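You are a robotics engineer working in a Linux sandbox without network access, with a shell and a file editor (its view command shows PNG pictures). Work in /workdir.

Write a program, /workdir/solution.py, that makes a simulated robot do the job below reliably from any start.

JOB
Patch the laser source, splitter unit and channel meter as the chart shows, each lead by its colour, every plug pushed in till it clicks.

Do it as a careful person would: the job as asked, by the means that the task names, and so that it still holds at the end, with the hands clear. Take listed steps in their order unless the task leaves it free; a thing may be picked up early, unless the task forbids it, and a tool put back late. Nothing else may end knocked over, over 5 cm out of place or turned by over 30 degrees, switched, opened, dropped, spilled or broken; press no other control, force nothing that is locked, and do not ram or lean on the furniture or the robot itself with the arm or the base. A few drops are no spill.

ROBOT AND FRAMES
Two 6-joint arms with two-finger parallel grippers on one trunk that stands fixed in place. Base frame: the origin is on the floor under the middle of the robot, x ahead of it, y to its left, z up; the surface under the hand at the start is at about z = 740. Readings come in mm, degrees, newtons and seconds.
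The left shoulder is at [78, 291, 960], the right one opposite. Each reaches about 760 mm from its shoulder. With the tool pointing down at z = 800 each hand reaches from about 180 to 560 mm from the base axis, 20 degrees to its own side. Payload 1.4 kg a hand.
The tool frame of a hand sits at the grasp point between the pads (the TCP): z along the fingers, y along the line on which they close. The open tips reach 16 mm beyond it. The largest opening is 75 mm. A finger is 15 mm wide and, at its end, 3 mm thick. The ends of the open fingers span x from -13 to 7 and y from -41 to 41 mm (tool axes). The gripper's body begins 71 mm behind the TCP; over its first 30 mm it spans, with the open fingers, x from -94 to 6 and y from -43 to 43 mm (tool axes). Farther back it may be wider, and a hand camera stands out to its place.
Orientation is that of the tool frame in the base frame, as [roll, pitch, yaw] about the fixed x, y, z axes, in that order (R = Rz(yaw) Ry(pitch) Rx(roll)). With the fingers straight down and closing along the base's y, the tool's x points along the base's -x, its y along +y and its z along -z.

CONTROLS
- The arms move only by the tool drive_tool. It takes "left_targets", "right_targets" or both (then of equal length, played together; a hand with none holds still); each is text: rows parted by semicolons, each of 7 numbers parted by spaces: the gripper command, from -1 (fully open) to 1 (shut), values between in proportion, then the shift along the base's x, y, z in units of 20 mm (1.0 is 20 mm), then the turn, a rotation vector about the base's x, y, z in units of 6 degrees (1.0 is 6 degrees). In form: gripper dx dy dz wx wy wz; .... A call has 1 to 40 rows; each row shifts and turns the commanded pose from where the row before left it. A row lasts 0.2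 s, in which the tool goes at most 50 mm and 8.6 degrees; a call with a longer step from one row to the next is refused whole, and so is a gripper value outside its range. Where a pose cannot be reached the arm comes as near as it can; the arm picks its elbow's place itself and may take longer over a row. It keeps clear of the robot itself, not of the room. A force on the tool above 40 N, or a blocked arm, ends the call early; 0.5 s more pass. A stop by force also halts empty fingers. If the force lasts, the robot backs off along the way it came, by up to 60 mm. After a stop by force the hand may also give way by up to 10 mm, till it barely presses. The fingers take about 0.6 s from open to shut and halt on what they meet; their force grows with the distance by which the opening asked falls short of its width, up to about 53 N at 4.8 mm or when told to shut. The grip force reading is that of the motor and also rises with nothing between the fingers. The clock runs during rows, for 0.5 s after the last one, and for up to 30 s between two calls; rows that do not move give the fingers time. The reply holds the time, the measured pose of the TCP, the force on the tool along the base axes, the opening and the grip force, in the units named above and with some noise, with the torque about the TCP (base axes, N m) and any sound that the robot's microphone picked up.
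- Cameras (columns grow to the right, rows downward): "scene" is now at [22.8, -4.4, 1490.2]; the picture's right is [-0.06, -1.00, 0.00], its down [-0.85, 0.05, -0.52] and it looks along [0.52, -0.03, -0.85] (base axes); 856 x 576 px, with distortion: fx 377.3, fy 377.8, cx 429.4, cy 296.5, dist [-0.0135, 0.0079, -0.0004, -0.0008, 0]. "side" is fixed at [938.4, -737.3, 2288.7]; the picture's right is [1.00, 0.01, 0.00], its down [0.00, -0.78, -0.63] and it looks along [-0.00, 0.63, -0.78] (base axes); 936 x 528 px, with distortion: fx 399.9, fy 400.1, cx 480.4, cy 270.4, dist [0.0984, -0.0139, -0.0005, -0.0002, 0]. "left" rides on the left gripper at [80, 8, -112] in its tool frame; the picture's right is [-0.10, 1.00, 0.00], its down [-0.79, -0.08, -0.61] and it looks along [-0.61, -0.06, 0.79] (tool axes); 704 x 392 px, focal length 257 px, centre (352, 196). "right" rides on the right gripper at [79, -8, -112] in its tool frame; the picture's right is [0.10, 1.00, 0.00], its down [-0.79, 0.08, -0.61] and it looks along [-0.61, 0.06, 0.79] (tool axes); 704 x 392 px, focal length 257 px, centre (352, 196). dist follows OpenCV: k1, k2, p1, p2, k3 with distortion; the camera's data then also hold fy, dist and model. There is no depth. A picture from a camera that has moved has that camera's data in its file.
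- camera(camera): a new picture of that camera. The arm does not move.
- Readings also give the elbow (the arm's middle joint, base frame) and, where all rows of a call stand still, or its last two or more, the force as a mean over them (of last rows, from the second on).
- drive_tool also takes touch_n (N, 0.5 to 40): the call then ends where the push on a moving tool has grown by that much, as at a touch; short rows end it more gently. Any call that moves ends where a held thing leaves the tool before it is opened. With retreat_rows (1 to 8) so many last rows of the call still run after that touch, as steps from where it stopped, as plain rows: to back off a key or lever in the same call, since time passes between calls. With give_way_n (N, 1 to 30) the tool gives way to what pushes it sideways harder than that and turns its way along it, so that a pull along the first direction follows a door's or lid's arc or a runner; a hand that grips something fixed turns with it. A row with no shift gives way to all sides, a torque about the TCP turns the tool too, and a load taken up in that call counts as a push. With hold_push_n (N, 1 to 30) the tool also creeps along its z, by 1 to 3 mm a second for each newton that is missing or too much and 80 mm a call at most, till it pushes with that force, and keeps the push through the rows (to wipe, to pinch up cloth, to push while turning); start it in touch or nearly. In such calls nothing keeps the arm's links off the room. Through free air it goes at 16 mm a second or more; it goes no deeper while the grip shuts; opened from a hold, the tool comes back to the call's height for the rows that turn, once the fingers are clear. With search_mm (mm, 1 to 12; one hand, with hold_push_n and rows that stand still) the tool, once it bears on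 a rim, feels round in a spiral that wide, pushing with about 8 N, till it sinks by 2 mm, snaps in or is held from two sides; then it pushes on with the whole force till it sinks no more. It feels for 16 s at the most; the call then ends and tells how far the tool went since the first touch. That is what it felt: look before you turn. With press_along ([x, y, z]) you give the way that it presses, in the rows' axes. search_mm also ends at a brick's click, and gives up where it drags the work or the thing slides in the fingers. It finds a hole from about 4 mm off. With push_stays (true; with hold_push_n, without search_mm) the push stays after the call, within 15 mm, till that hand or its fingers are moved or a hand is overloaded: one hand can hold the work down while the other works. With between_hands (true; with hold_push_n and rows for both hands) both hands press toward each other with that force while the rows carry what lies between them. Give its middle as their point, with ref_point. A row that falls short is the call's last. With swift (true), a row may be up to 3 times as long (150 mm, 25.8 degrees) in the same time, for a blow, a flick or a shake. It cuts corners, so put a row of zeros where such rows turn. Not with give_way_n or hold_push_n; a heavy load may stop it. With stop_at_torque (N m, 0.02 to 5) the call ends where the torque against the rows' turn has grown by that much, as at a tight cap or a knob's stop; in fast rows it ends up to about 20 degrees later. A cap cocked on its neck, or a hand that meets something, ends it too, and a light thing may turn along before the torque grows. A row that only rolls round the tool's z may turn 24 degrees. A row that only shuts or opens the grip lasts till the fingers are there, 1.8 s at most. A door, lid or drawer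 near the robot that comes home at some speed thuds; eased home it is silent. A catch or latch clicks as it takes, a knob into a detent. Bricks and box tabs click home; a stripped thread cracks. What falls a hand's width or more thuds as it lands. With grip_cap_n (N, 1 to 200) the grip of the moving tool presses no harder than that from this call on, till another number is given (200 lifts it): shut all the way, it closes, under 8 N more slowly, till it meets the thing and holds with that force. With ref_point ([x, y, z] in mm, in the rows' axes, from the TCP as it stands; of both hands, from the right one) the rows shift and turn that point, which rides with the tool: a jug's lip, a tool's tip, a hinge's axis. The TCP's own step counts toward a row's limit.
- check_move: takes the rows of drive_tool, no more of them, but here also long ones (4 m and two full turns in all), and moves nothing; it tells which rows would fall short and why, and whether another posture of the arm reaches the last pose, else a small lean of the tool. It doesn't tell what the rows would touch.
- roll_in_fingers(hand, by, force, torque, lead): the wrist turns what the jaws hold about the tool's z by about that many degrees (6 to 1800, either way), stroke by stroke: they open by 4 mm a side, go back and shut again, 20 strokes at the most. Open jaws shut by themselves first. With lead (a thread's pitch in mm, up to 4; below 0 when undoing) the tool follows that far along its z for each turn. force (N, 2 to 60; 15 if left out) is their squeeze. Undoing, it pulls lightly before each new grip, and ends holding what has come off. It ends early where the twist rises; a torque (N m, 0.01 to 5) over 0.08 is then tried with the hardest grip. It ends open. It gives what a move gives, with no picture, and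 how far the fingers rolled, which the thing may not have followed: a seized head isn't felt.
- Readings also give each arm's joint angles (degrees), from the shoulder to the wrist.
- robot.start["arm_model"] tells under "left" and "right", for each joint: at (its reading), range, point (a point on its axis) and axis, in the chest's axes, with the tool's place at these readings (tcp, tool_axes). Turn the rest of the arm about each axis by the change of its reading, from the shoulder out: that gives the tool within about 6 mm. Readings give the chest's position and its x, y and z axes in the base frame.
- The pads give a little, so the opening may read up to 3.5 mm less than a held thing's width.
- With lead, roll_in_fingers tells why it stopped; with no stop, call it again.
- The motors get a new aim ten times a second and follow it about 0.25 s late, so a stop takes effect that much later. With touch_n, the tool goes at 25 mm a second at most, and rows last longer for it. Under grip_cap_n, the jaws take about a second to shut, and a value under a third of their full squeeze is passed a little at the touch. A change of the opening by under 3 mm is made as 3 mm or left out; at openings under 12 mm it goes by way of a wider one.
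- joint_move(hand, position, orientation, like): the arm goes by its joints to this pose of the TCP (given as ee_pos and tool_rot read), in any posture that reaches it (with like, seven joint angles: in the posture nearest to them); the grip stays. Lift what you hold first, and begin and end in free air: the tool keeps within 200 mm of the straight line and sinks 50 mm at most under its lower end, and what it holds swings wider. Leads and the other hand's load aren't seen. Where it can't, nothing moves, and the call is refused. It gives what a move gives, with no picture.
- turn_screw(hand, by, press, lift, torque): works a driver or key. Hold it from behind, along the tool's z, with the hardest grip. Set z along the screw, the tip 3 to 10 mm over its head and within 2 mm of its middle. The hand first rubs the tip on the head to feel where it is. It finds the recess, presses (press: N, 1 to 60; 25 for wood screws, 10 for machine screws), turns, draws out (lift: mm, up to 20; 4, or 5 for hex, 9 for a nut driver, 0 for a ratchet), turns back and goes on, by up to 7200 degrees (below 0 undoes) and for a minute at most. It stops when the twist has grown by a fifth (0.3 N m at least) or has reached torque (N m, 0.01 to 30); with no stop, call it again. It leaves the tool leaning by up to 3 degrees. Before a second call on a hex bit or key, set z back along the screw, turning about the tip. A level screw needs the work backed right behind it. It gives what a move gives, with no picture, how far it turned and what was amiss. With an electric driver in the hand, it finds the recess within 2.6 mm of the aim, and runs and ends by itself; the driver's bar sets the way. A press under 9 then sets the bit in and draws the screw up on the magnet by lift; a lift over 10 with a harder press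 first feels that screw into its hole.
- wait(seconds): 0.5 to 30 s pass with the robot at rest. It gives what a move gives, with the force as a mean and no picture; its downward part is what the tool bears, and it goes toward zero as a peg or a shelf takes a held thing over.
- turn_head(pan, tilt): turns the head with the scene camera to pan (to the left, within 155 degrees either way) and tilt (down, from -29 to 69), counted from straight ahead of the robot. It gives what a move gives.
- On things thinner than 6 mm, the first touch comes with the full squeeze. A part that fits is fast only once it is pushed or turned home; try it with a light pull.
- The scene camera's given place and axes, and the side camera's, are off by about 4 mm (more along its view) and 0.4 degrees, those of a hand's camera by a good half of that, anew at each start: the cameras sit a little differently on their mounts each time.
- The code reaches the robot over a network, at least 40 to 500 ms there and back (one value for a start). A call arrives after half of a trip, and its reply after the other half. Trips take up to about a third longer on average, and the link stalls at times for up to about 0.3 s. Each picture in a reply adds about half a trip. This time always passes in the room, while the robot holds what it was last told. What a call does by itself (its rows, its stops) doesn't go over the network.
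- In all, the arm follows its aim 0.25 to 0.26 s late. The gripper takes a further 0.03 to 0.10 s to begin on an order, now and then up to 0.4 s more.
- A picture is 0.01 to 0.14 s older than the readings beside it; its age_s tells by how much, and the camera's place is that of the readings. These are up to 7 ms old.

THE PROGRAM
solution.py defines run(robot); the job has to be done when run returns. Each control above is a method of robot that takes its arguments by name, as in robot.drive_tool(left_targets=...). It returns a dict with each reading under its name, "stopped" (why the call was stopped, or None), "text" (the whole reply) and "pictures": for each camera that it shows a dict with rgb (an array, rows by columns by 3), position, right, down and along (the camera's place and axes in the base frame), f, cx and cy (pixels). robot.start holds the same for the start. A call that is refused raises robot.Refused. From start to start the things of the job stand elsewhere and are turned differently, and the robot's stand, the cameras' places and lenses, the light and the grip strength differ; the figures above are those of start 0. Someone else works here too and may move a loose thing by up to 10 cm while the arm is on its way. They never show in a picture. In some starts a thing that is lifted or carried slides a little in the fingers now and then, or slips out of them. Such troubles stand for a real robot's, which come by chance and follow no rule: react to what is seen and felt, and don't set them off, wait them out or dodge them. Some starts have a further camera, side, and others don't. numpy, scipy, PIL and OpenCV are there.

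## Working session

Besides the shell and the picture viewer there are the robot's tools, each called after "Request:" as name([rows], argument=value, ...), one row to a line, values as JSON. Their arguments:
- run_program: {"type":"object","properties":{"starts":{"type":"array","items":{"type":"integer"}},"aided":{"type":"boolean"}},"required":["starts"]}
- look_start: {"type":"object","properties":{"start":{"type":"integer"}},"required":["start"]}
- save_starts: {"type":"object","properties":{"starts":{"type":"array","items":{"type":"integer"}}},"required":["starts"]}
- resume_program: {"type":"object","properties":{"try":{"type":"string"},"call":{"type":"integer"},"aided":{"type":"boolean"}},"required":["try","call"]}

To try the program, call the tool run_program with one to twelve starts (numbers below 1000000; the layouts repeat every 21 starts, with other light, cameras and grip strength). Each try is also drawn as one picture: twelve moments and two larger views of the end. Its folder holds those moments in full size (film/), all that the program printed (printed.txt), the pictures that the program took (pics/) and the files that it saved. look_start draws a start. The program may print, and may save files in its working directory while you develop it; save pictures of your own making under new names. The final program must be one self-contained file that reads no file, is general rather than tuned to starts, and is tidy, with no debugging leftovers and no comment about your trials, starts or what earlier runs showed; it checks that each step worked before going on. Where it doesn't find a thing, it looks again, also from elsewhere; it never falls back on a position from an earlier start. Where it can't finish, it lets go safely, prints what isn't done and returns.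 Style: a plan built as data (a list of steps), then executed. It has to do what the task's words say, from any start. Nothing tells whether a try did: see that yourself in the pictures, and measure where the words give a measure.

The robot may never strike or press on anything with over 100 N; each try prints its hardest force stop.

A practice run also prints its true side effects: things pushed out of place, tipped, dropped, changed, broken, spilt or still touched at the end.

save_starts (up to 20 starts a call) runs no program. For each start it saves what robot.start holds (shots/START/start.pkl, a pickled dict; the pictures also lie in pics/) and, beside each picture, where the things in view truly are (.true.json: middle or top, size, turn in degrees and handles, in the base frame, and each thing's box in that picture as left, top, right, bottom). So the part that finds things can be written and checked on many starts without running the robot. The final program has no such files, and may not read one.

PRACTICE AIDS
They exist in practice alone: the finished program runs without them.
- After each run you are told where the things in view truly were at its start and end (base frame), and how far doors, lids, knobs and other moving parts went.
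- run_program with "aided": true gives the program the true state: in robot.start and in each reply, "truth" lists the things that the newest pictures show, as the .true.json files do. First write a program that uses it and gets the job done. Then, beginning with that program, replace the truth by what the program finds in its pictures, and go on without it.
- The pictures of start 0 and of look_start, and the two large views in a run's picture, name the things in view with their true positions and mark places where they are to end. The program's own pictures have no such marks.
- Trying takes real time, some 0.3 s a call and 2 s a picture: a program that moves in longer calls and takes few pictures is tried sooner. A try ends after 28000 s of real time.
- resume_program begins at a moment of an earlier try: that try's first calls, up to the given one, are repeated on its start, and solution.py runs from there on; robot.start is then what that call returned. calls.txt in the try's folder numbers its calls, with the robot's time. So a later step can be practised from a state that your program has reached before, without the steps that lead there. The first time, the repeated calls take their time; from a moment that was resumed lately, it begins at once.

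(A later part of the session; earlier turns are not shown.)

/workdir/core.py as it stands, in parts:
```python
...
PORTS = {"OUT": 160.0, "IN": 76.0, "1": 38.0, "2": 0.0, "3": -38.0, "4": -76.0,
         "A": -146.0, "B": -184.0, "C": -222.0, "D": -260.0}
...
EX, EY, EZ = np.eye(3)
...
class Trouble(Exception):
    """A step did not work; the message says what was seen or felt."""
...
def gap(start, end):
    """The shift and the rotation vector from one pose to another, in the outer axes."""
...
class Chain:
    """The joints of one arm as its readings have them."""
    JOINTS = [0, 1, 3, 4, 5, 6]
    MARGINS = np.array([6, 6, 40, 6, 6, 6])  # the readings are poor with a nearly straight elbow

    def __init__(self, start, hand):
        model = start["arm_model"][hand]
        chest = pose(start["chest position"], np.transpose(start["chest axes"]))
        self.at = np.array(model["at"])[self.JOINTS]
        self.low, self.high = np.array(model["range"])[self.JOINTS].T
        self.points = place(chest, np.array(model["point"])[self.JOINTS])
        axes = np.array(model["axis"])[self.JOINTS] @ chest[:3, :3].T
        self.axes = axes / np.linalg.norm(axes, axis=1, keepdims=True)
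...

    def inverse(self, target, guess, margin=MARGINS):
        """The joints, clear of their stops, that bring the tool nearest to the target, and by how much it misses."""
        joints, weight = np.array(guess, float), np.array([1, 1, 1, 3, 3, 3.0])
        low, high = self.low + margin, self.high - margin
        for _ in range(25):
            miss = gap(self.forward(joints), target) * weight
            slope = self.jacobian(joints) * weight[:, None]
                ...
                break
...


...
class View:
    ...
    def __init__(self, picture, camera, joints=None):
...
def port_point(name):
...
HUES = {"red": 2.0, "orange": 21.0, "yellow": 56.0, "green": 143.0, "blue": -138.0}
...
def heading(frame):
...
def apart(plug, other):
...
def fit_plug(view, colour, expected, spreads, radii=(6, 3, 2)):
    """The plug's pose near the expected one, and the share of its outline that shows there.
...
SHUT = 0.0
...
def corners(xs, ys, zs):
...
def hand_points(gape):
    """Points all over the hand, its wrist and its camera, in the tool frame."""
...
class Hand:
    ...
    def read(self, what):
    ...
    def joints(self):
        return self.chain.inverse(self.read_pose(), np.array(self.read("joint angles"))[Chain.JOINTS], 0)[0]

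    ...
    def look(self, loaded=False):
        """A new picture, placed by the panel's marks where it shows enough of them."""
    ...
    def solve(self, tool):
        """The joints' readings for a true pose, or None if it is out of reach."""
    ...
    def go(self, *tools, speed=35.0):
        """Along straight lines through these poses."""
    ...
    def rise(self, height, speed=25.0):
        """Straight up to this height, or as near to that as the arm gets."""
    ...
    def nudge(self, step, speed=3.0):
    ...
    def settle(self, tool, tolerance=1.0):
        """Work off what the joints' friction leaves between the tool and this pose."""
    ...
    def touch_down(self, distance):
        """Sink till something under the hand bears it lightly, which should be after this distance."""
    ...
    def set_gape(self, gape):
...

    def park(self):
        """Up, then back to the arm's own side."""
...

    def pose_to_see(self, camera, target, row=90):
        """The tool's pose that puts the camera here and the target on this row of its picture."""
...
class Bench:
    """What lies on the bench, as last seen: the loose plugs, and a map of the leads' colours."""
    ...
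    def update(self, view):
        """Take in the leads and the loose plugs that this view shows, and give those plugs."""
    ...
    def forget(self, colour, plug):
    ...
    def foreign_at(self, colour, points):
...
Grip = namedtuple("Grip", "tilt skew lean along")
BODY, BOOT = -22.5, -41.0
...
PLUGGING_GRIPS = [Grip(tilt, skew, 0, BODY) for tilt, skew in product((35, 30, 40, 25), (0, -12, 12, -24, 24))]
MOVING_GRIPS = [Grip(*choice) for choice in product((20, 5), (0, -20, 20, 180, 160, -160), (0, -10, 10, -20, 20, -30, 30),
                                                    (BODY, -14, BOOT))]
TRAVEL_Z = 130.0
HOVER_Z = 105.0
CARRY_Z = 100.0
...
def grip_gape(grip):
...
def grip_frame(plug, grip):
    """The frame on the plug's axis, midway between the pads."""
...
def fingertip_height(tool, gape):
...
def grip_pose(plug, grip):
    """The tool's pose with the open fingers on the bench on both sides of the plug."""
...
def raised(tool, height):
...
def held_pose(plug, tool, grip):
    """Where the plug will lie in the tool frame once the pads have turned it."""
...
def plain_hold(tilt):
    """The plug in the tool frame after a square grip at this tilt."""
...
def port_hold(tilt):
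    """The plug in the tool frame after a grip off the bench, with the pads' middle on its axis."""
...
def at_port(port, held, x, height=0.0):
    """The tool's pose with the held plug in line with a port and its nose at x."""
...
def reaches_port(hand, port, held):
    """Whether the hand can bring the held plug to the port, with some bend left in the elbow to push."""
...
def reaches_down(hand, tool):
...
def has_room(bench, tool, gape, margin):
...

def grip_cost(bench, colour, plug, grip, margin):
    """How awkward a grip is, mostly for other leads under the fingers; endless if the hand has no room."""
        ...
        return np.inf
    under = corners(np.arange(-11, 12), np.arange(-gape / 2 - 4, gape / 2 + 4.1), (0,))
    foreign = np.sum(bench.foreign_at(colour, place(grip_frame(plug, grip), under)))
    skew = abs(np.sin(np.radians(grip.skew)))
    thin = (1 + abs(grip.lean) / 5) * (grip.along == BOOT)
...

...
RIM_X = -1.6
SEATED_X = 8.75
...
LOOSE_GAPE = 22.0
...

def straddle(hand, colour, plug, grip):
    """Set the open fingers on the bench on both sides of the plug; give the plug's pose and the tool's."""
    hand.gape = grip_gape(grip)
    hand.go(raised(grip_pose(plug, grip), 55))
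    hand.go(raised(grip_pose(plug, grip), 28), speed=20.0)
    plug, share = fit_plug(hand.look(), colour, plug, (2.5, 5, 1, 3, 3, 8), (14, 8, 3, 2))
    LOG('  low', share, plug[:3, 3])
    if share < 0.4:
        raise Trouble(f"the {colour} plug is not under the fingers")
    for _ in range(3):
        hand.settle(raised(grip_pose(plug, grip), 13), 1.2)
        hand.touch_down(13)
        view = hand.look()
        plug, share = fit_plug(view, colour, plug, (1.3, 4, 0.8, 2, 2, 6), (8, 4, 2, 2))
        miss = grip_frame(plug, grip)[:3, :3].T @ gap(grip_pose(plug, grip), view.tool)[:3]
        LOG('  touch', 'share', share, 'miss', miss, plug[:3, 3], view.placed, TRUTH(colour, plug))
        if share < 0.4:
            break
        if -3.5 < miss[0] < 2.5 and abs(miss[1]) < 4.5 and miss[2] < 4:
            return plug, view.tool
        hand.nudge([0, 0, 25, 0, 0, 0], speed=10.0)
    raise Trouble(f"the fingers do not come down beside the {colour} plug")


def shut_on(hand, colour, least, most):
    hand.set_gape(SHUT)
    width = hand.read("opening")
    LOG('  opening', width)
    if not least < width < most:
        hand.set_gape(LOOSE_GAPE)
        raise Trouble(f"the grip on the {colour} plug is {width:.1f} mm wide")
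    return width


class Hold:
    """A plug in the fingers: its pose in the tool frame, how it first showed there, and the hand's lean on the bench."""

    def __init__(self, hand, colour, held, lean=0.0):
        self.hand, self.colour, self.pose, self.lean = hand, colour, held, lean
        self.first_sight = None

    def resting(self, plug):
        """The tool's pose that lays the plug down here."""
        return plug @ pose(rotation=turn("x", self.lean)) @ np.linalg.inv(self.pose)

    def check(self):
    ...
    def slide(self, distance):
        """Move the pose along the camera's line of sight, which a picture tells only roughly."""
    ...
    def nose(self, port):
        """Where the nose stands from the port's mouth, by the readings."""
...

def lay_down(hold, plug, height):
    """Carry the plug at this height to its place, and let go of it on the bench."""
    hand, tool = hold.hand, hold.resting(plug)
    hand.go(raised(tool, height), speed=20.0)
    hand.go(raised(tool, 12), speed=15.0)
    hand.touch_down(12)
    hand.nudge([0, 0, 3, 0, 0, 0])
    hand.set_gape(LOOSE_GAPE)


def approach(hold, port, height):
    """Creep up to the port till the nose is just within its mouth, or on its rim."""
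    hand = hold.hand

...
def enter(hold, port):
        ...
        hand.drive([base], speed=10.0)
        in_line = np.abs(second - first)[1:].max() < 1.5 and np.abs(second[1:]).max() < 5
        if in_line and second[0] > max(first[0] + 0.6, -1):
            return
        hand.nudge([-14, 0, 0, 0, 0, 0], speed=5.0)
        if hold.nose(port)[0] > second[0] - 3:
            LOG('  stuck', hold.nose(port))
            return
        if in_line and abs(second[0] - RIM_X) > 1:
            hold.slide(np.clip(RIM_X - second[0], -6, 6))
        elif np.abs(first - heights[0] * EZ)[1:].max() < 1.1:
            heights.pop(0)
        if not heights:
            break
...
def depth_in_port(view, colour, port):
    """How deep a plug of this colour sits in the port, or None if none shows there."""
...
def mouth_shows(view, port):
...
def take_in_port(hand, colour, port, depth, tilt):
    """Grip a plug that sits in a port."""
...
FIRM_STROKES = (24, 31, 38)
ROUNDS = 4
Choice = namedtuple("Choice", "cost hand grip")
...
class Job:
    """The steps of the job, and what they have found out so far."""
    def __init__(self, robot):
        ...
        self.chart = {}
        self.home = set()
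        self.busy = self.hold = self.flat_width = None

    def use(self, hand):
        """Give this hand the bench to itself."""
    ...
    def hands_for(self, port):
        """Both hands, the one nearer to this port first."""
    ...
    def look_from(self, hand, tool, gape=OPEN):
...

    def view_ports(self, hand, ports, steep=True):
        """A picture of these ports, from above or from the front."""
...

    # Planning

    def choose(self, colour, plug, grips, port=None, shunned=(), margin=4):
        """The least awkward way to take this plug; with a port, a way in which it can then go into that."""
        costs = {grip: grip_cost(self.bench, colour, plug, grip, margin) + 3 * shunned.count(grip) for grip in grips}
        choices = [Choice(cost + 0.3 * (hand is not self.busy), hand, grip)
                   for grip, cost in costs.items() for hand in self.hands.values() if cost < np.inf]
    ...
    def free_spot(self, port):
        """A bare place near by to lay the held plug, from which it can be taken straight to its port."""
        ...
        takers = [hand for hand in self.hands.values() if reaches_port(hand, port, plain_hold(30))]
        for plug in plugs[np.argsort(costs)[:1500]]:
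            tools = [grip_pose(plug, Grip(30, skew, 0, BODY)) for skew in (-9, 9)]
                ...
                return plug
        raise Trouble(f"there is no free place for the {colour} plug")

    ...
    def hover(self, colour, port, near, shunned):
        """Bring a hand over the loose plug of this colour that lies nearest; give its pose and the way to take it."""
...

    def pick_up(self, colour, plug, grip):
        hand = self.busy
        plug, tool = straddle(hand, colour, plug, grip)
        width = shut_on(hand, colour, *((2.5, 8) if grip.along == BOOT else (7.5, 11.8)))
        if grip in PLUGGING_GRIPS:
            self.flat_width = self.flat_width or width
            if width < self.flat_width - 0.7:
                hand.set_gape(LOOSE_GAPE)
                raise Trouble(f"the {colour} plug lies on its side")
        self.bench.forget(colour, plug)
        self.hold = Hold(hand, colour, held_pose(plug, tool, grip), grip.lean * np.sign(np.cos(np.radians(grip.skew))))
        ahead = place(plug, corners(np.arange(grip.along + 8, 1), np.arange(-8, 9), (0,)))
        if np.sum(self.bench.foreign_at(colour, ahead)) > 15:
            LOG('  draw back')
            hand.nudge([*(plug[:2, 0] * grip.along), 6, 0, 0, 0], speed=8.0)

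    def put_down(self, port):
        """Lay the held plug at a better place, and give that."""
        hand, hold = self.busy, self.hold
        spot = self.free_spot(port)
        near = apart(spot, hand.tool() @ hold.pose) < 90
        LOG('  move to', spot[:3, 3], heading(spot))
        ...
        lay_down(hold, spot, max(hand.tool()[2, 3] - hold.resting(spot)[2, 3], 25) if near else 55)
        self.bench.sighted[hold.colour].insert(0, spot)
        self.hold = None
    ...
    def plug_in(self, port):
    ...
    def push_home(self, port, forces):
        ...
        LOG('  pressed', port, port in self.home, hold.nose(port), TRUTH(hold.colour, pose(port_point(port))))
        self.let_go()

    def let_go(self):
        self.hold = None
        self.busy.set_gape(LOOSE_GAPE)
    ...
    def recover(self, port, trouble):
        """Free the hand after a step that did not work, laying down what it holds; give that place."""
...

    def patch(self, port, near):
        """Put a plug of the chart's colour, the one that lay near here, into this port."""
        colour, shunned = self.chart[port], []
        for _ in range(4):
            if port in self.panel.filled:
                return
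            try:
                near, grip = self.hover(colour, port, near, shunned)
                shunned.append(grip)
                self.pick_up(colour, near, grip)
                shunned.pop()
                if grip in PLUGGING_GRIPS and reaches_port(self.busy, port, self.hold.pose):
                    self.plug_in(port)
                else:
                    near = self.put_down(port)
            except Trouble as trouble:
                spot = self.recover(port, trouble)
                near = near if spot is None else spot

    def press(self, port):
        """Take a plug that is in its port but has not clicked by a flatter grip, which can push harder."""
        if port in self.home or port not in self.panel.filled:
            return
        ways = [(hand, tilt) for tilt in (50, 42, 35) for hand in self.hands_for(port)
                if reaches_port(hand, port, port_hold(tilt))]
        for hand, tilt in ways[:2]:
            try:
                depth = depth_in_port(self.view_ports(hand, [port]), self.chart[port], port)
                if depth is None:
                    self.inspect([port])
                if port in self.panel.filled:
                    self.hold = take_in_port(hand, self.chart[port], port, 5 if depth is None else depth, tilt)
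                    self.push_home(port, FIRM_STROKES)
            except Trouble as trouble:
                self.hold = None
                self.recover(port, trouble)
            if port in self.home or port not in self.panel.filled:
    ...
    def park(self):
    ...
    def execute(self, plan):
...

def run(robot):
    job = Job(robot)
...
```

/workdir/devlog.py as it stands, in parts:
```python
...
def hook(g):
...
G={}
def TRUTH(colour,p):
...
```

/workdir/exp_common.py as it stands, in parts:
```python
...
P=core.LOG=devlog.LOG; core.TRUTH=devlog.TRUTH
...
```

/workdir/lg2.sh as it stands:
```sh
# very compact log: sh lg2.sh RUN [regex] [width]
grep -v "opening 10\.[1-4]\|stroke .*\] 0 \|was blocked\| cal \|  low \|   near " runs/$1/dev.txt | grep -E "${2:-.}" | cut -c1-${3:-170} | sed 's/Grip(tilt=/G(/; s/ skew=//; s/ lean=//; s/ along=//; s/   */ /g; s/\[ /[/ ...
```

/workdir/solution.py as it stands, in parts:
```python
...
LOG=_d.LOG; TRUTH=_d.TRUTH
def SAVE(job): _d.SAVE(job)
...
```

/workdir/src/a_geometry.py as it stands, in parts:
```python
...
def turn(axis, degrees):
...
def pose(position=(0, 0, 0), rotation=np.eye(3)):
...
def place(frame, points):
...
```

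```bash
cd /workdir && cat exp_common.py; cat > t_lean.py <<'E'
from off import *
for tilt in (0,5,15,25,35):
    held=plain_hold(tilt); row=[]
    for lean in (45,50,55,60,65):
        t=pose(rotation=turn('x',lean))@np.linalg.inv(held)
        f=fingertip_height(t,10); P=hand_points(20); P=P[P[:,2]<-30]; row.append('%d: plug %.1f body %.1f'%(lean,-f,place(t,P)[:,2].min()-f))
    print(tilt,' | '.join(row))
E
python3 t_lean.py
```

```text
import sys; sys.path.insert(0,'/workdir')
import core, devlog, pickle
from core import *
P=core.LOG=devlog.LOG; core.TRUTH=devlog.TRUTH
devlog.hook(vars(core))
def save(job,*objs,name='state.pkl'):
    link=job.link; r=link.robot; link.robot=None; rd=link.readings; link.readings={k:v for k,v in rd.items() if k!='pictures'}
    pickle.dump((job,)+objs,open(name,'wb')); link.robot=r; link.readings=rd
def load(robot,name):
    o=pickle.load(open(name,'rb')); o[0].link.robot=robot; o[0].link.readings.update(robot.start); return o
def things(r):
    t=r.get('truth',[]); return t.get('things',[]) if isinstance(t,dict) else t
def truth(job,colour):
    return [(t['centre'],t['yaw'],t['tilt']) for t in things(job.link.readings) if t['name']==colour+' test plug' and t['centre'][2]>760]
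0 45: plug 9.1 body 18.6 | 50: plug 9.3 body 14.3 | 55: plug 9.4 body 9.9 | 60: plug 9.4 body 3.5 | 65: plug 9.3 body -3.5
5 45: plug 9.1 body 18.5 | 50: plug 9.3 body 14.2 | 55: plug 9.4 body 9.8 | 60: plug 9.4 body 3.3 | 65: plug 9.3 body -3.6
15 45: plug 9.1 body 17.5 | 50: plug 9.3 body 13.3 | 55: plug 9.4 body 9.0 | 60: plug 9.4 body 2.2 | 65: plug 9.3 body -4.5
25 45: plug 9.1 body 15.5 | 50: plug 9.3 body 11.5 | 55: plug 9.4 body 6.6 | 60: plug 9.4 body 0.1 | 65: plug 9.3 body -6.3
35 45: plug 9.1 body 12.6 | 50: plug 9.3 body 8.8 | 55: plug 9.4 body 3.1 | 60: plug 9.4 body -3.0 | 65: plug 9.3 body -9.0
```

```bash
cd /workdir && cat > devrun.py <<'E'
"""practice wrapper: logs, saved states, resume (resume.txt: state file [python statements])"""
import sys,os,zlib,pickle,shutil; sys.path.insert(0,'/workdir')
import core,devlog
from core import *
core.LOG=LOG=devlog.LOG; core.TRUTH=TRUTH=devlog.TRUTH; core.SAVE=devlog.SAVE
devlog.hook(vars(core))
def save(job):
    link=job.link; keep=(link.robot,link.readings,job.bench.points,job.panel.label_patches)
    link.robot=None; link.readings={k:v for k,v in keep[1].items() if k!='pictures'}; job.bench.points=None; job.panel.label_patches={}
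    open(f"st_{devlog.N['calls']}.pkl",'wb').write(zlib.compress(pickle.dumps((job,dict(devlog.N)))))
    link.robot,link.readings,job.bench.points,job.panel.label_patches=keep
def load(name,robot=None):
    job,N=pickle.loads(zlib.decompress(open(name,'rb').read())); job.bench.points=Bench(None).points
    job.link.robot=robot
    if robot: job.link.readings.update(robot.start); devlog.N.update(N,pics=0)
    devlog.G['job']=job
    return job
for _n in ('hover','press','put_down','plug_in'):
    def _w(f):
        def g(self,*a,**k):
            if self.link.robot and not (f.__name__=='press' and a[0] in self.home): save(self)
            return f(self,*a,**k)
        return g
    setattr(Job,_n,_w(getattr(Job,_n)))
def run(robot,state=None,code='job.work()'):
    shutil.copy('/workdir/core.py','core_used.py')
    try:
        if state is None: return core.run(robot)
        job=load('/workdir/runs/'+state,robot); exec(code,dict(globals(),job=job))
    finally: devlog.SAVE(devlog.G['job'])
E
cat > build.sh <<'E'
# sh build.sh            -> practice solution.py ; sh build.sh STATE [code] -> resume wrapper
cd /workdir; cat src/*.py > core.py
python3 - "$@" <<'P'
import sys
a=''.join(','+repr(x) for x in sys.argv[1:])
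open('solution.py','w').write(f"import sys; sys.path.insert(0,'/workdir')\nimport devrun\ndef run(robot): devrun.run(robot{a})\n")
P
E
cat > final.sh <<'E'
# self-contained solution.py without the practice hooks
cd /workdir; cat src/*.py | grep -v "^ *LOG(" > solution.py; grep -n "LOG\|TRUTH\|SAVE" solution.py; python3 -c "import ast;ast.parse(open('solution.py').read())"
E
cat > ed.py <<'E'
def sub(f,a,b):
    f='/workdir/src/'+f+'.py'; s=open(f).read(); assert s.count(a)==1,(f,a,s.count(a)); open(f,'w').write(s.replace(a,b))
def cut(f,a,z,b):
    "replace from a up to (not including) z"
    f='/workdir/src/'+f+'.py'; s=open(f).read(); assert s.count(a)==1,(f,a,s.count(a)); i=s.index(a); j=s.index(z,i+len(a)) if z else len(s); open(f,'w').write(s[:i]+b+s[j:])
E
python3 - <<'E'
from ed import *
sub('a_geometry','    MARGINS = np.array([6, 6, 40, 6, 6, 6])  # the readings are poor with a nearly straight elbow\n','    MARGINS = np.array([[6, 6, 40, 6, 6, 6], [6] * 6])  # the readings are poor with a nearly straight elbow\n')
sub('a_geometry','guess, margin=MARGINS):','guess, margins=MARGINS):')
sub('a_geometry','self.low + margin, self.high - margin','self.low + margins[0], self.high - margins[1]')
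sub('c_hand','[Chain.JOINTS], 0)[0]','[Chain.JOINTS], (0, 0))[0]')

# grips
cut('e_grip','MOVING_GRIPS = ','TRAVEL_Z','''MOVING_GRIPS = [Grip(*choice) for choice in product((20, 5), (0, -20, 20, 180, 160, -160), (0, -10, 10, -20, 20, -30, 30),
                                                    (BODY, -14, BOOT)) if choice[2] == 0 or choice[1] % 180 == 0]
ROLL_LEAN = 55.0
''')
cut('e_grip','    under = corners(','    skew = abs(','''    # A lead that hangs above the plug shows, and so is mapped, farther ahead than it is.
    under = corners(np.arange(-11, 26), np.arange(-gape / 2 - 4, gape / 2 + 4.1), (0,))
    foreign = bench.foreign_at(colour, place(grip_frame(plug, grip), under)) @ np.where(under[:, 0] < 12, 1, 0.3)
''')

# straddle
cut('f_work','def straddle(','def shut_on(','''def straddle(hand, colour, plug, grip):
    """Set the open fingers on the bench on both sides of the plug.

    Give the plug's pose, the tool's, and how high the fingers stand: one of them may be on a lead.
    """
    hand.gape = grip_gape(grip)
    hand.go(raised(grip_pose(plug, grip), 55))
    hand.go(raised(grip_pose(plug, grip), 28), speed=20.0)
    plug, share = fit_plug(hand.look(), colour, plug, (2.5, 5, 1, 3, 3, 8), (14, 8, 3, 2))
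    LOG('  low', share, plug[:3, 3])
    if share < 0.4:
        raise Trouble(f"the {colour} plug is not under the fingers")
    for _ in range(3):
        hand.settle(raised(grip_pose(plug, grip), 13), 1.2)
        hand.touch_down(13)
        view = hand.look()
        plug, share = fit_plug(view, colour, plug, (1.3, 4, 0.8, 2, 2, 6), (8, 4, 2, 2))
        miss = grip_frame(plug, grip)[:3, :3].T @ gap(grip_pose(plug, grip), view.tool)[:3]
        LOG('  touch', 'share', share, 'miss', miss, plug[:3, 3], view.placed, TRUTH(colour, plug))
        if share < 0.4 or miss[2] > (3 if grip.along == BOOT else 6):
            break
        if -3.5 < miss[0] < 2.5 and abs(miss[1]) < 4.5:
            return plug, view.tool, miss[2]
        hand.nudge([0, 0, 25, 0, 0, 0], speed=10.0)
    raise Trouble(f"the fingers do not come down beside the {colour} plug")


def square_up(hand, colour, plug, tool, grip):
    """Let the pads turn a plug that lies askew between them, open again, and give its pose and the tool's."""
    hand.set_gape(SHUT)
    hand.set_gape(grip_gape(grip))
    view = hand.look()
    turned = view.tool @ held_pose(plug, tool, grip)
    plug, share = fit_plug(view, colour, turned, (3, 3, 0.3, 2, 2, 10), (12, 8, 4, 2, 2))
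    LOG('  squared', share, gap(turned, plug), TRUTH(colour, plug))
    if share < 0.4:
        raise Trouble(f"the {colour} plug has left the fingers")
    return plug, view.tool


''')
cut('f_work','def lay_down(','def approach(','''def lay_down(hold, plug, height):
    """Carry the plug at this height to its place, and let go of it on the bench."""
    hand, tool = hold.hand, hold.resting(plug)
    hand.go(raised(tool, height), speed=20.0)
    hand.go(raised(tool, 12), speed=15.0)
    hand.touch_down(12)
    hand.nudge([0, 0, 3, 0, 0, 0])
    hand.set_gape(LOOSE_GAPE)
    if abs(hold.lean) > 45:
        hand.nudge([*(-22 * tool[:3, 2] * [1, 1, 0]), 0, 0, 0], speed=5.0)


''')
sub('f_work','''        return plug @ pose(rotation=turn("x", self.lean)) @ np.linalg.inv(self.pose)
''','''        tool = plug @ pose(rotation=turn("x", self.lean)) @ np.linalg.inv(self.pose)
        return raised(tool, max(-fingertip_height(tool, 10), 0))
''')
cut('f_work','        in_line = np.abs(second - first)','        if not heights','''        in_line = np.abs(second - first)[1:].max() < 1.5 and np.abs(second[1:]).max() < 5
        if in_line and second[0] > max(first[0] + 0.6, -1):
            return
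        hand.go(at_port(port, hold.pose, -14), speed=5.0)
        if in_line and hold.nose(port)[0] > max(second[0] - 3, -5):
            LOG('  stuck', hold.nose(port))
            return
        if abs(second[0] - RIM_X) > 1 and (in_line or second[0] < RIM_X):
            hold.slide(np.clip(RIM_X - second[0], -6, 6))
        elif np.abs(first - heights[0] * EZ)[1:].max() < 1.1:
            heights.pop(0)
''')

# job
cut('g_job','    def view_ports(','    # Planning','''    def port_views(self, ports):
        """Well-placed pictures of these ports from above, from one place after another."""
        middle = np.mean([port_point(port) for port in ports], axis=0)
        for hand in self.hands_for(ports[len(ports) // 2]):
            for offset in ((-95, 0, 125), (-125, 25, 115), (-125, -25, 115), (-160, 0, 110)):
                tool = hand.pose_to_see(middle + offset, middle - 20 * EX, 130)
                tool[2, 3] = max(tool[2, 3], HOVER_Z)
                if hand.solve(tool) is not None:
                    self.look_from(hand, tool)
                    view = hand.look()
                    self.bench.update(view)
                    if view.placed:
                        yield view

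    def inspect(self, ports):
        """See what sits in these ports, and give how deep."""
        depths, unclear = {}, list(ports)
        for view in self.port_views(ports):
            for port in list(unclear):
                depth = depth_in_port(view, self.chart[port], port)
                if depth is not None:
                    self.panel.filled[port], depths[port] = self.chart[port], depth
                elif mouth_shows(view, port):
                    self.panel.filled.pop(port, None)
                else:
                    continue
                if depth is None or depth < SEATED_X - 2:
                    self.home.discard(port)
                unclear.remove(port)
            if not unclear:
                break
        return depths

''')
sub('g_job','''        costs = {grip: grip_cost(self.bench, colour, plug, grip, margin) + 3 * shunned.count(grip) for grip in grips}
''','''        costs = {grip: grip_cost(self.bench, colour, plug, grip, margin) + sum(likeness(grip, bad) for bad in shunned)
                 for grip in grips}
''')
sub('e_grip','def grip_cost(','''def likeness(grip, failed):
    """What it costs a grip to be like one that has failed."""
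    return 4.5 * max(1 - abs(grip.along - failed.along) / 15, 0) + 2 * (grip.skew == failed.skew) + (grip == failed)


def grip_cost(''')
cut('g_job','    def pick_up(','    def put_down(','''    def pick_up(self, colour, plug, grip):
        """Take the plug, and tell whether it sits in the fingers as it has to for its port."""
        hand = self.busy
        plug, tool, height = straddle(hand, colour, plug, grip)
        fit = grip in PLUGGING_GRIPS and height < 3.5
        if fit and abs(grip.skew) > 15:
            plug, tool = square_up(hand, colour, plug, tool, grip)
        width = shut_on(hand, colour, *((2.5, 8) if grip.along == BOOT else (7.5, 11.8)))
        self.bench.forget(colour, plug)
        self.hold = Hold(hand, colour, held_pose(plug, tool, grip), [grip.lean * np.sign(np.cos(np.radians(grip.skew)))])
        if fit:
            self.flat_width = self.flat_width or width
            if width < self.flat_width - 0.7:
                self.hold.leans, fit = [ROLL_LEAN, -ROLL_LEAN], False
        ahead = place(plug, corners(np.arange(grip.along + 8, 1), np.arange(-8, 9), (0,)))
        if np.sum(self.bench.foreign_at(colour, ahead)) > 15:
            LOG('  draw back')
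            hand.nudge([*(plug[:2, 0] * grip.along), 6, 0, 0, 0], speed=8.0)
        return fit

''')
sub('f_work','''    def __init__(self, hand, colour, held, lean=0.0):
        self.hand, self.colour, self.pose, self.lean = hand, colour, held, lean
''','''    def __init__(self, hand, colour, held, leans=(0.0,)):
        self.hand, self.colour, self.pose, self.leans = hand, colour, held, leans
''')
sub('f_work','''how it first showed there, and the hand's lean on the bench."""''','''how it first showed there, and the leans for laying it down."""''')
sub('f_work','def resting(self, plug):','def resting(self, plug, lean):')
sub('f_work','turn("x", self.lean))','turn("x", lean))')
sub('f_work','''def lay_down(hold, plug, height):
    """Carry the plug at this height to its place, and let go of it on the bench."""
    hand, tool = hold.hand, hold.resting(plug)
''','''def lay_down(hold, plug, lean, height):
    """Carry the plug at this height to its place, and let go of it on the bench. A steep lean rolls it over."""
    hand, tool = hold.hand, hold.resting(plug, lean)
''')
sub('f_work','abs(hold.lean) > 45','abs(lean) > 45')
cut('g_job','        for plug in plugs[np.argsort(costs)[:1500]]:','        raise Trouble(f"there is no free','''        for plug, lean in product(plugs[np.argsort(costs)[:1500]], hold.leans):
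            tools = [grip_pose(plug, Grip(30, skew, 0, BODY)) for skew in (-9, 9)]
            if (all(has_room(self.bench, tool, 20, 8) for tool in tools + [hold.resting(plug, lean)])
                    and reaches_down(hold.hand, hold.resting(plug, lean))
                    and any(all(reaches_down(hand, tool) for tool in tools) for hand in takers)):
                return plug, lean
''')
cut('g_job','        spot = self.free_spot(port)','        self.bench.sighted[hold.colour].insert','''        spot, lean = self.free_spot(port)
        near = apart(spot, hand.tool() @ hold.pose) < 90
        LOG('  move to', spot[:3, 3], heading(spot), lean)
        hand.rise(40 if near else CARRY_Z, speed=12.0)
        lay_down(hold, spot, lean, max(hand.tool()[2, 3] - hold.resting(spot, lean)[2, 3], 25) if near else 55)
''')
cut('g_job','    def patch(','    def park(','''    def patch(self, port, near):
        """Put a plug of the chart's colour, the one that lay near here, into this port."""
        colour, shunned = self.chart[port], self.shunned[port]
        for _ in range(6):
            if port in self.panel.filled:
                return
            try:
                near, grip = self.hover(colour, port, near, shunned)
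                shunned.append(grip)
                fit = self.pick_up(colour, near, grip)
                shunned.clear()
                if fit and reaches_port(self.busy, port, self.hold.pose):
                    self.plug_in(port)
                else:
                    near = self.put_down(port)
            except Trouble as trouble:
                spot = self.recover(port, trouble)
                near = near if spot is None else spot

    def press(self, port):
        """Take a plug that is in its port but has not clicked by a flatter grip, which can push harder."""
        if port in self.home:
            return
        ways = [(hand, tilt) for tilt in (50, 42, 35) for hand in self.hands_for(port)
                if reaches_port(hand, port, port_hold(tilt))]
        for hand, tilt in ways[:2]:
            depth = self.inspect([port]).get(port, 5) if port in self.panel.filled else None
            if port not in self.panel.filled:
                return
            self.use(hand).rise(HOVER_Z)
            self.hold = take_in_port(hand, self.chart[port], port, depth, tilt)
            self.push_home(port, FIRM_STROKES)
            if port in self.home:
                return

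''')
sub('g_job','''        self.home = set()
''','''        self.home = set()
        self.shunned = {port: [] for port in PORTS}
''')
cut('g_job','def run(robot):',None,'''    def work(self):
        for _ in range(ROUNDS):
            self.execute([("survey", HUES)])
            plan = self.plan()
            LOG(' '.join(f'{step[1]}({step[2][0, 3]:.0f},{step[2][1, 3]:.0f})' for step in plan if len(step) > 2))
            self.execute(plan)
            if len(self.home) == len(PORTS):
                break
        self.execute([("park",)])


def run(robot):
    job = Job(robot)
    job.execute([("calibrate", "left"), ("read_chart",), ("calibrate", "right")])
    job.work()
''')
sub('g_job','''                    self.let_go()


    def work''','''                    self.let_go()

    def work''')
sub('g_job','ROUNDS = 4','ROUNDS = 2')
E
sh build.sh; python3 -c "import devrun"
```

```text
(no output)
```

Request:
run_program(starts=[0,10], aided=true)

```text
start 0: the program ran to its end; ended at 764 s after 560 calls; force stops 1, the hardest at 40 N; side effects: none; picture: runs/031_start0/film.png
truly, at the start (base frame, mm): red test lead middle [316.0, -101.0, 742.0]; red test plug middle [286.0, 126.0, 745.0], turned 7.0 degrees; red test plug middle [345.0, -327.0, 745.0], turned -173.0 degrees; yellow test lead middle [359.0, 3.0, 742.0]; yellow test plug middle [360.0, 231.0, 745.0], turned -1.0 degrees; yellow test plug middle [350.0, -225.0, 745.0], turned 179.0 degrees; blue test lead middle [351.0, 94.0, 743.0]; blue test plug middle [324.0, 320.0, 745.0], turned 7.0 degrees; blue test plug middle [381.0, -130.0, 745.0], turned -180.0 degrees; green test lead middle [462.0, 110.0, 742.0]; green test plug middle [499.0, 335.0, 745.0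], turned -9.0 degrees; green test plug middle [425.0, -115.0, 745.0], turned 176.0 degrees; orange test lead middle [435.0, 103.0, 743.0]; orange test plug middle [386.0, 327.0, 745.0], turned 12.0 degrees; orange test plug middle [482.0, -121.0, 745.0], turned -170.0 degrees
truly, at the end (base frame, mm): red test lead middle [384.0, -78.0, 762.0]; red test plug middle [488.0, -109.0, 782.0], turned -90.0 degrees; red test plug middle [488.0, -1.0, 782.0], turned -90.0 degrees; yellow test lead middle [389.0, 140.0, 761.0]; yellow test plug middle [488.0, 235.0, 782.0], turned -90.0 degrees; yellow test plug middle [487.0, 151.0, 782.0], turned -90.0 degrees; blue test lead middle [393.0, -9.0, 761.0]; blue test plug middle [488.0, 113.0, 782.0], turned -90.0 degrees; blue test plug middle [488.0, -147.0, 782.0], turned -90.0 degrees; green test lead middle [422.0, -32.0, 758.0]; green test plug middle [488.0, 37.0, 782.0], turned -90.0 degrees; green test plug middle [488.0, -185.0, 782.0], turned -90.0 degrees; orange test lead middle [418.0, 45.0, 756.0]; orange test plug middle [488.0, 75.0, 782.0], turned -90.0 degrees; orange test plug middle [488.0, -71.0, 782.0], turned 90.0 degrees; splice deck middle [360.0, -690.0, 746.0], turned -93.0 degrees
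port 3: the green plug is not where it was

start 10: the program ran to its end; ended at 881 s after 592 calls; force stops 0; side effects: none; picture: runs/031_start10/film.png
truly, at the start (base frame, mm): red test lead middle [279.0, -78.0, 742.0]; red test plug middle [244.0, 148.0, 745.0], turned 9.0 degrees; red test plug middle [314.0, -303.0, 745.0], turned -171.0 degrees; yellow test lead middle [275.0, -49.0, 742.0]; yellow test plug middle [305.0, 178.0, 745.0], turned -8.0 degrees; yellow test plug middle [245.0, -275.0, 745.0], turned 172.0 degrees; blue test lead middle [463.0, -112.0, 742.0]; blue test plug middle [440.0, 115.0, 745.0], turned 3.0 degrees; blue test plug middle [487.0, -339.0, 745.0], turned -174.0 degrees; green test lead middle [428.0, 149.0, 743.0]; green test plug middle [394.0, 370.0, 745.0], turned 22.0 degrees; green test plug middle [432.0, -78.0, 745.0], turned -176.0 degrees; orange test lead middle [422.0, 53.0, 742.0]; orange test plug middle [454.0, 275.0, 745.0], turned -9.0 degrees; orange test plug middle [386.0, -167.0, 745.0], turned 174.0 degrees; splice deck middle [310.0, -690.0, 746.0], turned -93.0 degrees
truly, at the end (base frame, mm): red test lead middle [337.0, -52.0, 755.0]; red test plug middle [438.0, -1.0, 782.0], turned -90.0 degrees; red test plug middle [438.0, -109.0, 782.0], turned -90.0 degrees; yellow test lead middle [367.0, 124.0, 761.0]; yellow test plug middle [438.0, 235.0, 782.0], turned -90.0 degrees; yellow test plug middle [438.0, 151.0, 782.0], turned -90.0 degrees; blue test lead middle [363.0, -45.0, 755.0]; blue test plug middle [438.0, 113.0, 782.0], turned -90.0 degrees; blue test plug middle [438.0, -147.0, 782.0], turned -90.0 degrees; green test lead middle [406.0,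 69.0, 755.0]; green test plug middle [438.0, 37.0, 782.0], turned -90.0 degrees; green test plug middle [432.0, -74.0, 745.0], turned 179.0 degrees; orange test lead middle [406.0, 57.0, 747.0]; orange test plug middle [462.0, 264.0, 745.0], turned -9.0 degrees; orange test plug middle [438.0, -71.0, 781.0], turned -90.0 degrees; splice deck middle [310.0, -690.0, 746.0], turned -93.0 degrees
port 2: the grip on the orange plug is 0.0 mm wide
port 2: the fingers do not come down beside the orange plug
port 2: the fingers do not come down beside the orange plug
port 2: drive_tool was refused (row 1 steps farther than a row can; nothing moved)
port 2: drive_tool was refused (row 1 steps farther than a row can; nothing moved)
port 2: drive_tool was refused (row 1 steps farther than a row can; nothing moved)
port IN: the yellow plug is not where it was
port D: no hand can take the green plug where it lies
port D: no hand can take the green plug where it lies
port D: no hand can take the green plug where it lies
port D: no hand can take the green plug where it lies
port D: no hand can take the green plug where it lies
port D: no hand can take the green plug where it lies
port D: no hand can take the green plug where it lies
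port D: no hand can take the green plug where it lies
port D: no hand can take the green plug where it lies
port D: no hand can take the green plug where it lies
port D: no hand can take the green plug where it lies
port D: no hand can take the green plug where it lies
port 2: no hand can take the orange plug where it lies
port 2: no hand can take the orange plug where it lies
port 2: no hand can take the orange plug where it lies
port 2: no hand can take the orange plug where it lies
port 2: no hand can take the orange plug where it lies
port 2: no hand can take the orange plug where it lies
```

```bash
cd /workdir; cat > lg3.sh <<'E'
sh lg2.sh $1 "fetch|TROUBLE|move to|pressed .* False|opening|draw|squared|find_near|\) .*\) .*\)|home|!|stuck|regrip|stopped" | sed -E 's/(-?[0-9]+)\.[0-9]*([] ])/\1\2/g; s/ t9[01] z740-75[01]//' | uniq -f 3
E
sh lg3.sh 031_start0; echo; sh lg3.sh 031_start10; grep -B3 -A6 "pressed IN" runs/031_start0/dev.txt | cut -c1-200 | head -12; grep "depth IN" runs/031_start0/dev.txt
```

```text
[45 p 21 52] IN(-156,-326) 2(-125,278) 1(-184,272) A(-19,-222) D(-83,-216) C(-123,-232) 3(-2,286) OUT(-144,182) 4(-222,76) B(-157,-429)
[47 p 22 58] fetch yellow IN [-159 -330 4] -92 left G(40,0,0,-22.5) 0 T(350 -225 745 y-91)
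[87 p 33 105] fetch orange 2 [-126 277 4] 102 left G(35,0,0,-22.5) 0 T(386 327 745 y102)
[130 p 43 164] fetch blue 1 [-185 272 4] 97 left G(35,0,0,-22.5) 0 T(324 320 745 y97)
[172 p 52 224] fetch orange A [-48 -212 5] -90 left G(35,0,0,-22.5) 0 T(458 -110 745 y90)
[176 p 53 235] fetch orange A [-50 -214 4] -91 left G(35,0,0,-22.5) 0 T(458 -110 745 y90)
[215 p 62 290] fetch green D [-82 -217 4] -94 right G(35,24,0,-22.5) 2 T(425 -115 745 y-94)
[227 p 65 302] squared 0 [-1 -3 -0 -0 -1 -6] T(424 -118 745 y-76)
[281 p 80 367] fetch blue C [-122 -221 4] -85 right G(30,12,0,-22.5) 1 T(380 -120 745 y-85)
[339 p 95 433] find_near [] 0 0.0
[339 p 95 433] TROUBLE 3 the green plug is not where it was
[345 p 97 443] fetch green 3 [-32 153 4] 71 left G(35,0,0,-22.5) 0 T(464 204 745 y71)
[386 p107 498] fetch yellow OUT [-147 171 4] 92 left G(30,0,0,-22.5) 0 T(360 219 745 y91)
[425 p117 545] fetch red 4 [-156 -428 4] -83 right G(35,0,0,-22.5) 0 T(345 -327 745 y-83)
[463 p126 603] fetch red B [-223 65 4] 97 right G(35,0,0,-22.5) 0 T(288 114 745 y97)
[522 p141 687] regrip [1 -0 -0 0 0 -0]
[526 p141 702] the left arm stopped: stopped in row 14 (left hand): the force on the tool passed its limit at 40 N (the readings are from after the stop); the comm
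[526 p141 702] pressed 2 False [5 1 -0] T(488 75 783 y0 t88 z777-789)
[541 p145 720] regrip [-0 0 1 0 -0 0]
[545 p145 737] pressed 2 False [6 -0 -0] T(488 75 782 y0 t90 z777-787)
[560 p148 764] home 9 missing ['2'] cpu 23.41

[43 p 20 55] 1(-17,66) 3(-72,320) 2(2,227) OUT(-147,128) IN(-215,-377) A(-73,-269) D(-21,-180) 4(-215,100) B(-138,-405) C(34,-441)
[45 p 21 62] fetch blue 1 [-18 63 4] 93 left G(20,180,20,-22.5) 14 T(440 115 745 y93)
[56 p 23 74] opening 11.5
[56 p 23 74] draw back
[57 p 23 76] move to [-71 37 4] 93 -20.0
[69 p 24 97] fetch blue 1 [-71 41 4] 95 right G(35,0,0,-22.5) 0 T(389 89 745 y95)
[114 p 35 165] fetch green 3 [-70 322 4] 112 left G(35,-12,0,-22.5) 1 T(394 370 745 y112)
[154 p 44 230] fetch orange 2 [2 227 4] 83 left G(20,0,-30,-22.5) 3 T(454 275 745 y83)
[163 p 46 242] opening 0.0
[164 p 46 244] TROUBLE 2 the grip on the orange plug is 0 mm wide
[169 p 47 255] fetch orange 2 [9 227 5] 86 left G(20,-160,0,-14) 5 T(464 276 745 y86)
[171 p 48 257] fetch orange 2 [10 226 4] 85 left G(20,-160,0,-14) 5 T(464 276 745 y86)
[180 p 50 268] TROUBLE 2 the fingers do not come down beside the orange plug
[185 p 51 275] fetch orange 2 [10 226 4] 86 left G(5,0,-30,-14) 14 T(464 276 745 y86)
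[187 p 52 281] fetch orange 2 [11 230 4] 85 left G(20,-160,0,-14) 13 T(464 276 745 y86)
[189 p 53 287] fetch orange 2 [10 225 4] 85 left G(5,0,-30,-14) 14 T(464 276 745 y86)
[191 p 54 294] fetch orange 2 [11 229 4] 85 left G(20,-160,0,-14) 13 T(464 276 745 y86)
[201 p 56 309] TROUBLE 2 the fingers do not come down beside the orange plug
[206 p 57 320] fetch orange 2 [11 227 4] 85 left G(20,180,30,-14) 15 T(464 276 745 y86)
[208 p 58 327] fetch orange 2 [9 226 4] 86 left G(5,20,0,-14) 15 T(464 276 745 y86)
[209 p 58 327] TROUBLE 2 drive_tool was refused (row 1 steps farther than a row can; nothing moved)
[211 p 58 330] TROUBLE 2 drive_tool was refused (row 1 steps farther than a row can; nothing moved)
[213 p 58 332] TROUBLE 2 drive_tool was refused (row 1 steps farther than a row can; nothing moved)
[216 p 59 341] fetch yellow OUT [-146 129 4] 82 left G(30,-12,0,-22.5) 1 T(305 178 745 y82)
[272 p 73 423] find_near [] 0 0.0
[272 p 73 423] TROUBLE IN the yellow plug is not where it was
[280 p 76 440] fetch yellow IN [-200 -249 4] -99 left G(35,0,0,-22.5) 7 T(261 -148 745 y-99)
[319 p 87 497] fetch orange A [-74 -270 5] -94 left G(35,0,0,-22.5) 0 T(386 -168 745 y-94)
[357 p 97 544] TROUBLE D no hand can take the green plug where it lies
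[358 p 97 546] TROUBLE D no hand can take the green plug where it lies
[359 p 97 548] TROUBLE D no hand can take the green plug where it lies
[360 p 97 550] TROUBLE D no hand can take the green plug where it lies
[361 p 97 552] TROUBLE D no hand can take the green plug where it lies
[362 p 97 554] TROUBLE D no hand can take the green plug where it lies
[367 p 98 565] fetch red 4 [-209 81 4] 129 right G(35,0,0,-22.5) 0 T(266 135 745 y129 t89 z740-751)
[403 p107 621] fetch red B [-140 -398 4] -88 right G(35,0,0,-22.5) 0 T(313 -295 745 y-88)
[480 p129 714] fetch blue C [7 -359 4] -71 right G(20,0,0,-22.5) 0 T(454 -258 745 y-71)
[489 p131 725] move to [-51 -381 4] -71 0.0
[501 p132 739] fetch blue C [-49 -381 4] -73 right G(35,0,0,-22.5) 0 T(397 -280 745 y-73)
[567 p149 832] TROUBLE D no hand can take the green plug where it lies
[573 p149 845] TROUBLE 2 no hand can take the orange plug where it lies
[592 p152 880] home 8 missing ['2', 'D'] cpu 35.73
[  79 p 32    88]   enter 0.2 [-1.36  0.48 -0.54] [3.04 0.15 0.01] T(482 151 782 y0 t91 z776-787)
[  81 p 32    93]   stroke 12 [7.71 0.11 0.11] 1 T(487 151 782 y0 t90 z777-787)
[  82 p 32    96]   stroke 12 [8.22 0.34 0.05] 1 T(487 151 782 y0 t91 z776-787)
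[  82 p 32    96]   pressed IN True [8.22 0.34 0.05] T(487 151 782 y0 t91 z776-787)
[  87 p 33   105]  fetch orange 2 [-126.03  277.28    4.91] 102 left Grip(tilt=35, skew=0, lean=0, along=-22.5) 0.2 T(386 327 745 y102 t90 z740-750)
[  90 p 34   108]   low 1.0 [-126.41  277.75    4.92]
[  97 p 35   114]   touch share 0.99 miss [-0.05 -0.83  0.1 ] [-125.59  277.64    5.03] False T(386 327 745 y102 t90 z740-750)
[  98 p 35   116]   opening 10.2
[ 100 p 36   117]   hold 0.95 [-0.11  0.54  0.04] 10.2 T(384 327 767 y102 t90 z762-772)
[ 106 p 37   127]   hold 0.85 [-0.07  1.11 -2.23] 10.2 T(466 75 781 y0 t90 z776-786)
[ 502 p135   661]   depth IN 0.77 [ 7.9  -0.06  0.28] True T(487 151 782 y0 t90 z777-787)
[ 551 p146   749]   depth IN 0.74 [7.99 0.08 0.32] True T(487 151 782 y0 t90 z777-787)
```

View /workdir/runs/031_start10/film.png

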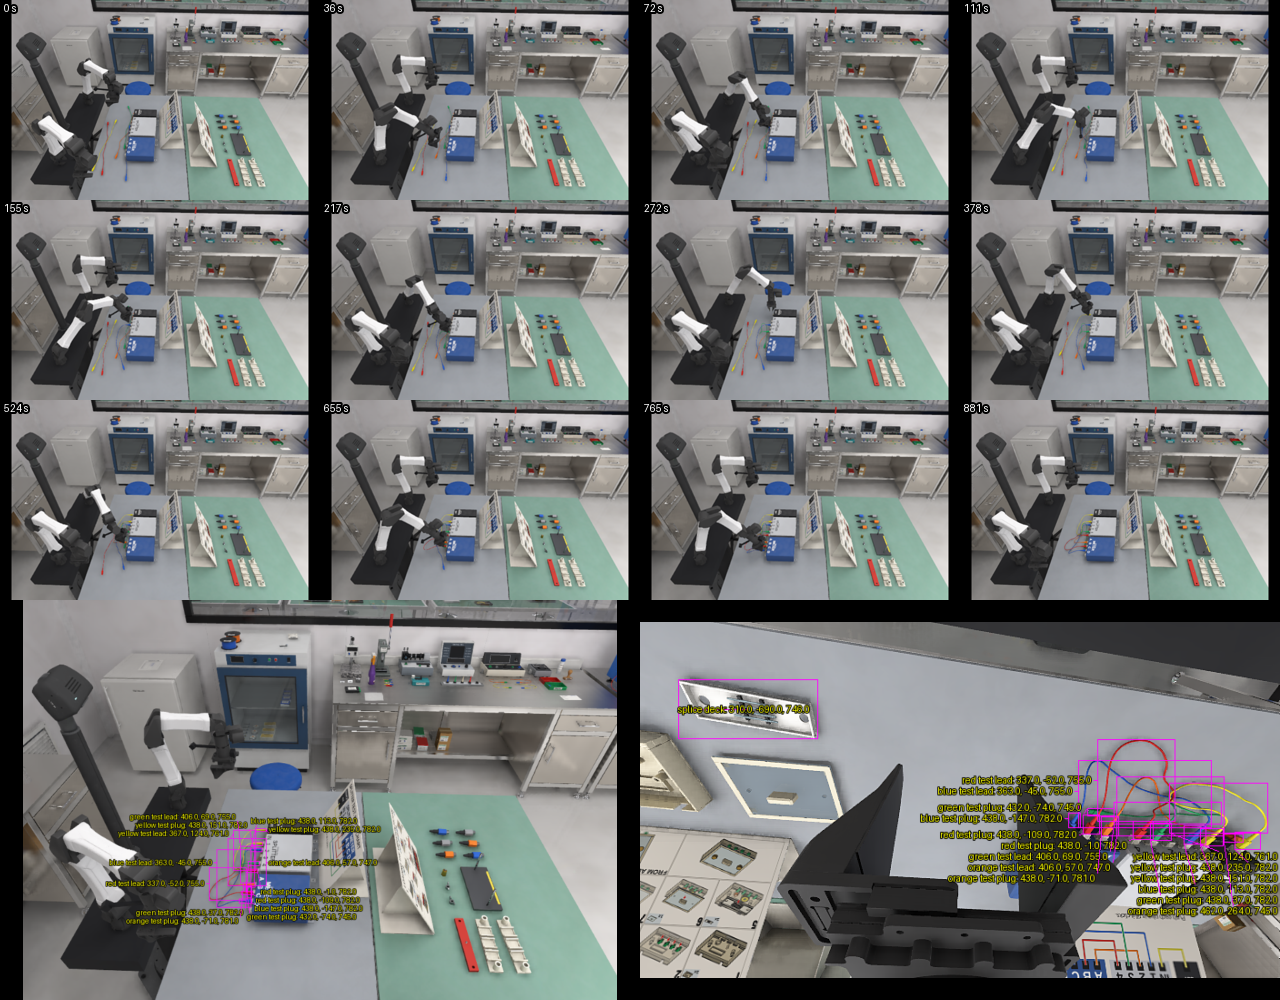

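```bash
cd /workdir && sh lg2.sh 031_start0 "depth 2|pressed 2|enter.* 75 7" 140; grep -A8 "enter.* 75 7" runs/031_start0/dev.txt | grep stroke | cut -c1-110;  sh lg2.sh 031_start10 "." 150 | awk -F'[][ p]+' '($2>=156 && $2<=163) || ($2>=172 && $2<=180)|| ($2>=192 && $2<=201)'; python3 off.py 031_start10 44,46,50,23 2 1.5 200,60,504,260; cp v/a.png v/b.png;  python3 off.py 031_start0 136,147 2 1.5 200,100,504,300; python3 -c "
import cv2,numpy as np
cv2.imwrite('v/a.png',np.vstack([cv2.imread('v/b.png'),cv2.imread('v/a.png')]))"
```

```text
[120 p 42 137] enter 0.2 [0.13 0.09 -0.24] [2.6 0.1 -0.26] T(482 75 782 y0 t91 z776-787)
[125 p 42 156] pressed 2 True [9.46 0.22 -0.17] T(488 75 782 y0 t90 z777-787)
[504 p136 663] depth 2 0.8 [5.45 -0.01 0.02] True T(488 75 782 y0 t90 z777-787)
[512 p138 679] depth 2 0.77 [5.46 -0.06 -0.13] True T(488 75 782 y0 t90 z777-787)
[526 p141 702] pressed 2 False [5.24 1.68 -0.62] T(488 75 783 y0 t88 z777-789)
[531 p142 707] depth 2 0.83 [6.19 0.05 -0.49] True T(488 76 782 y-2 t89 z777-788)
[545 p145 737] pressed 2 False [6.62 -0.77 -0.71] T(488 75 782 y0 t90 z777-787)
[553 p147 750] depth 2 0.77 [4.94 0.32 0.35] True T(488 75 782 y0 t90 z777-787)
[ 122 p 42   143]   stroke 12 [ 5.21  0.05 -0.55] 0 T(484 75 782 y0 t89 z777-788)
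[ 123 p 42   146]   stroke 17 [ 5.46 -0.08 -0.38] 0 T(484 75 782 y0 t90 z777-787)
[ 124 p 42   151]   stroke 22 [ 9.06 -0.63 -0.04] 1 T(488 75 782 y0 t90 z777-787)
[ 125 p 42   156]   stroke 22 [ 9.46  0.22 -0.17] 1 T(488 75 782 y0 t90 z777-787)
[162 p 46 239] touch share 0.99 miss [1.08 0.77 -1.01] [1.43 225.28 4.53] False T(454 275 745 y83 t90 z740-750)
[163 p 46 242] opening 0.0
[180 p 50 268] touch share 0.52 miss [-8.73 10.43 13.75] [9.16 226.21 4.67] False T(464 276 745 y86 t90 z740-750)
[180 p 50 268] TROUBLE 2 the fingers do not come down beside the orange plug
[201 p 56 309] touch share 0.6 miss [-7.19 11.46 12.9] [8.94 227.25 5.17] False T(464 276 745 y86 t90 z740-750)
[201 p 56 309] TROUBLE 2 the fingers do not come down beside the orange plug
```

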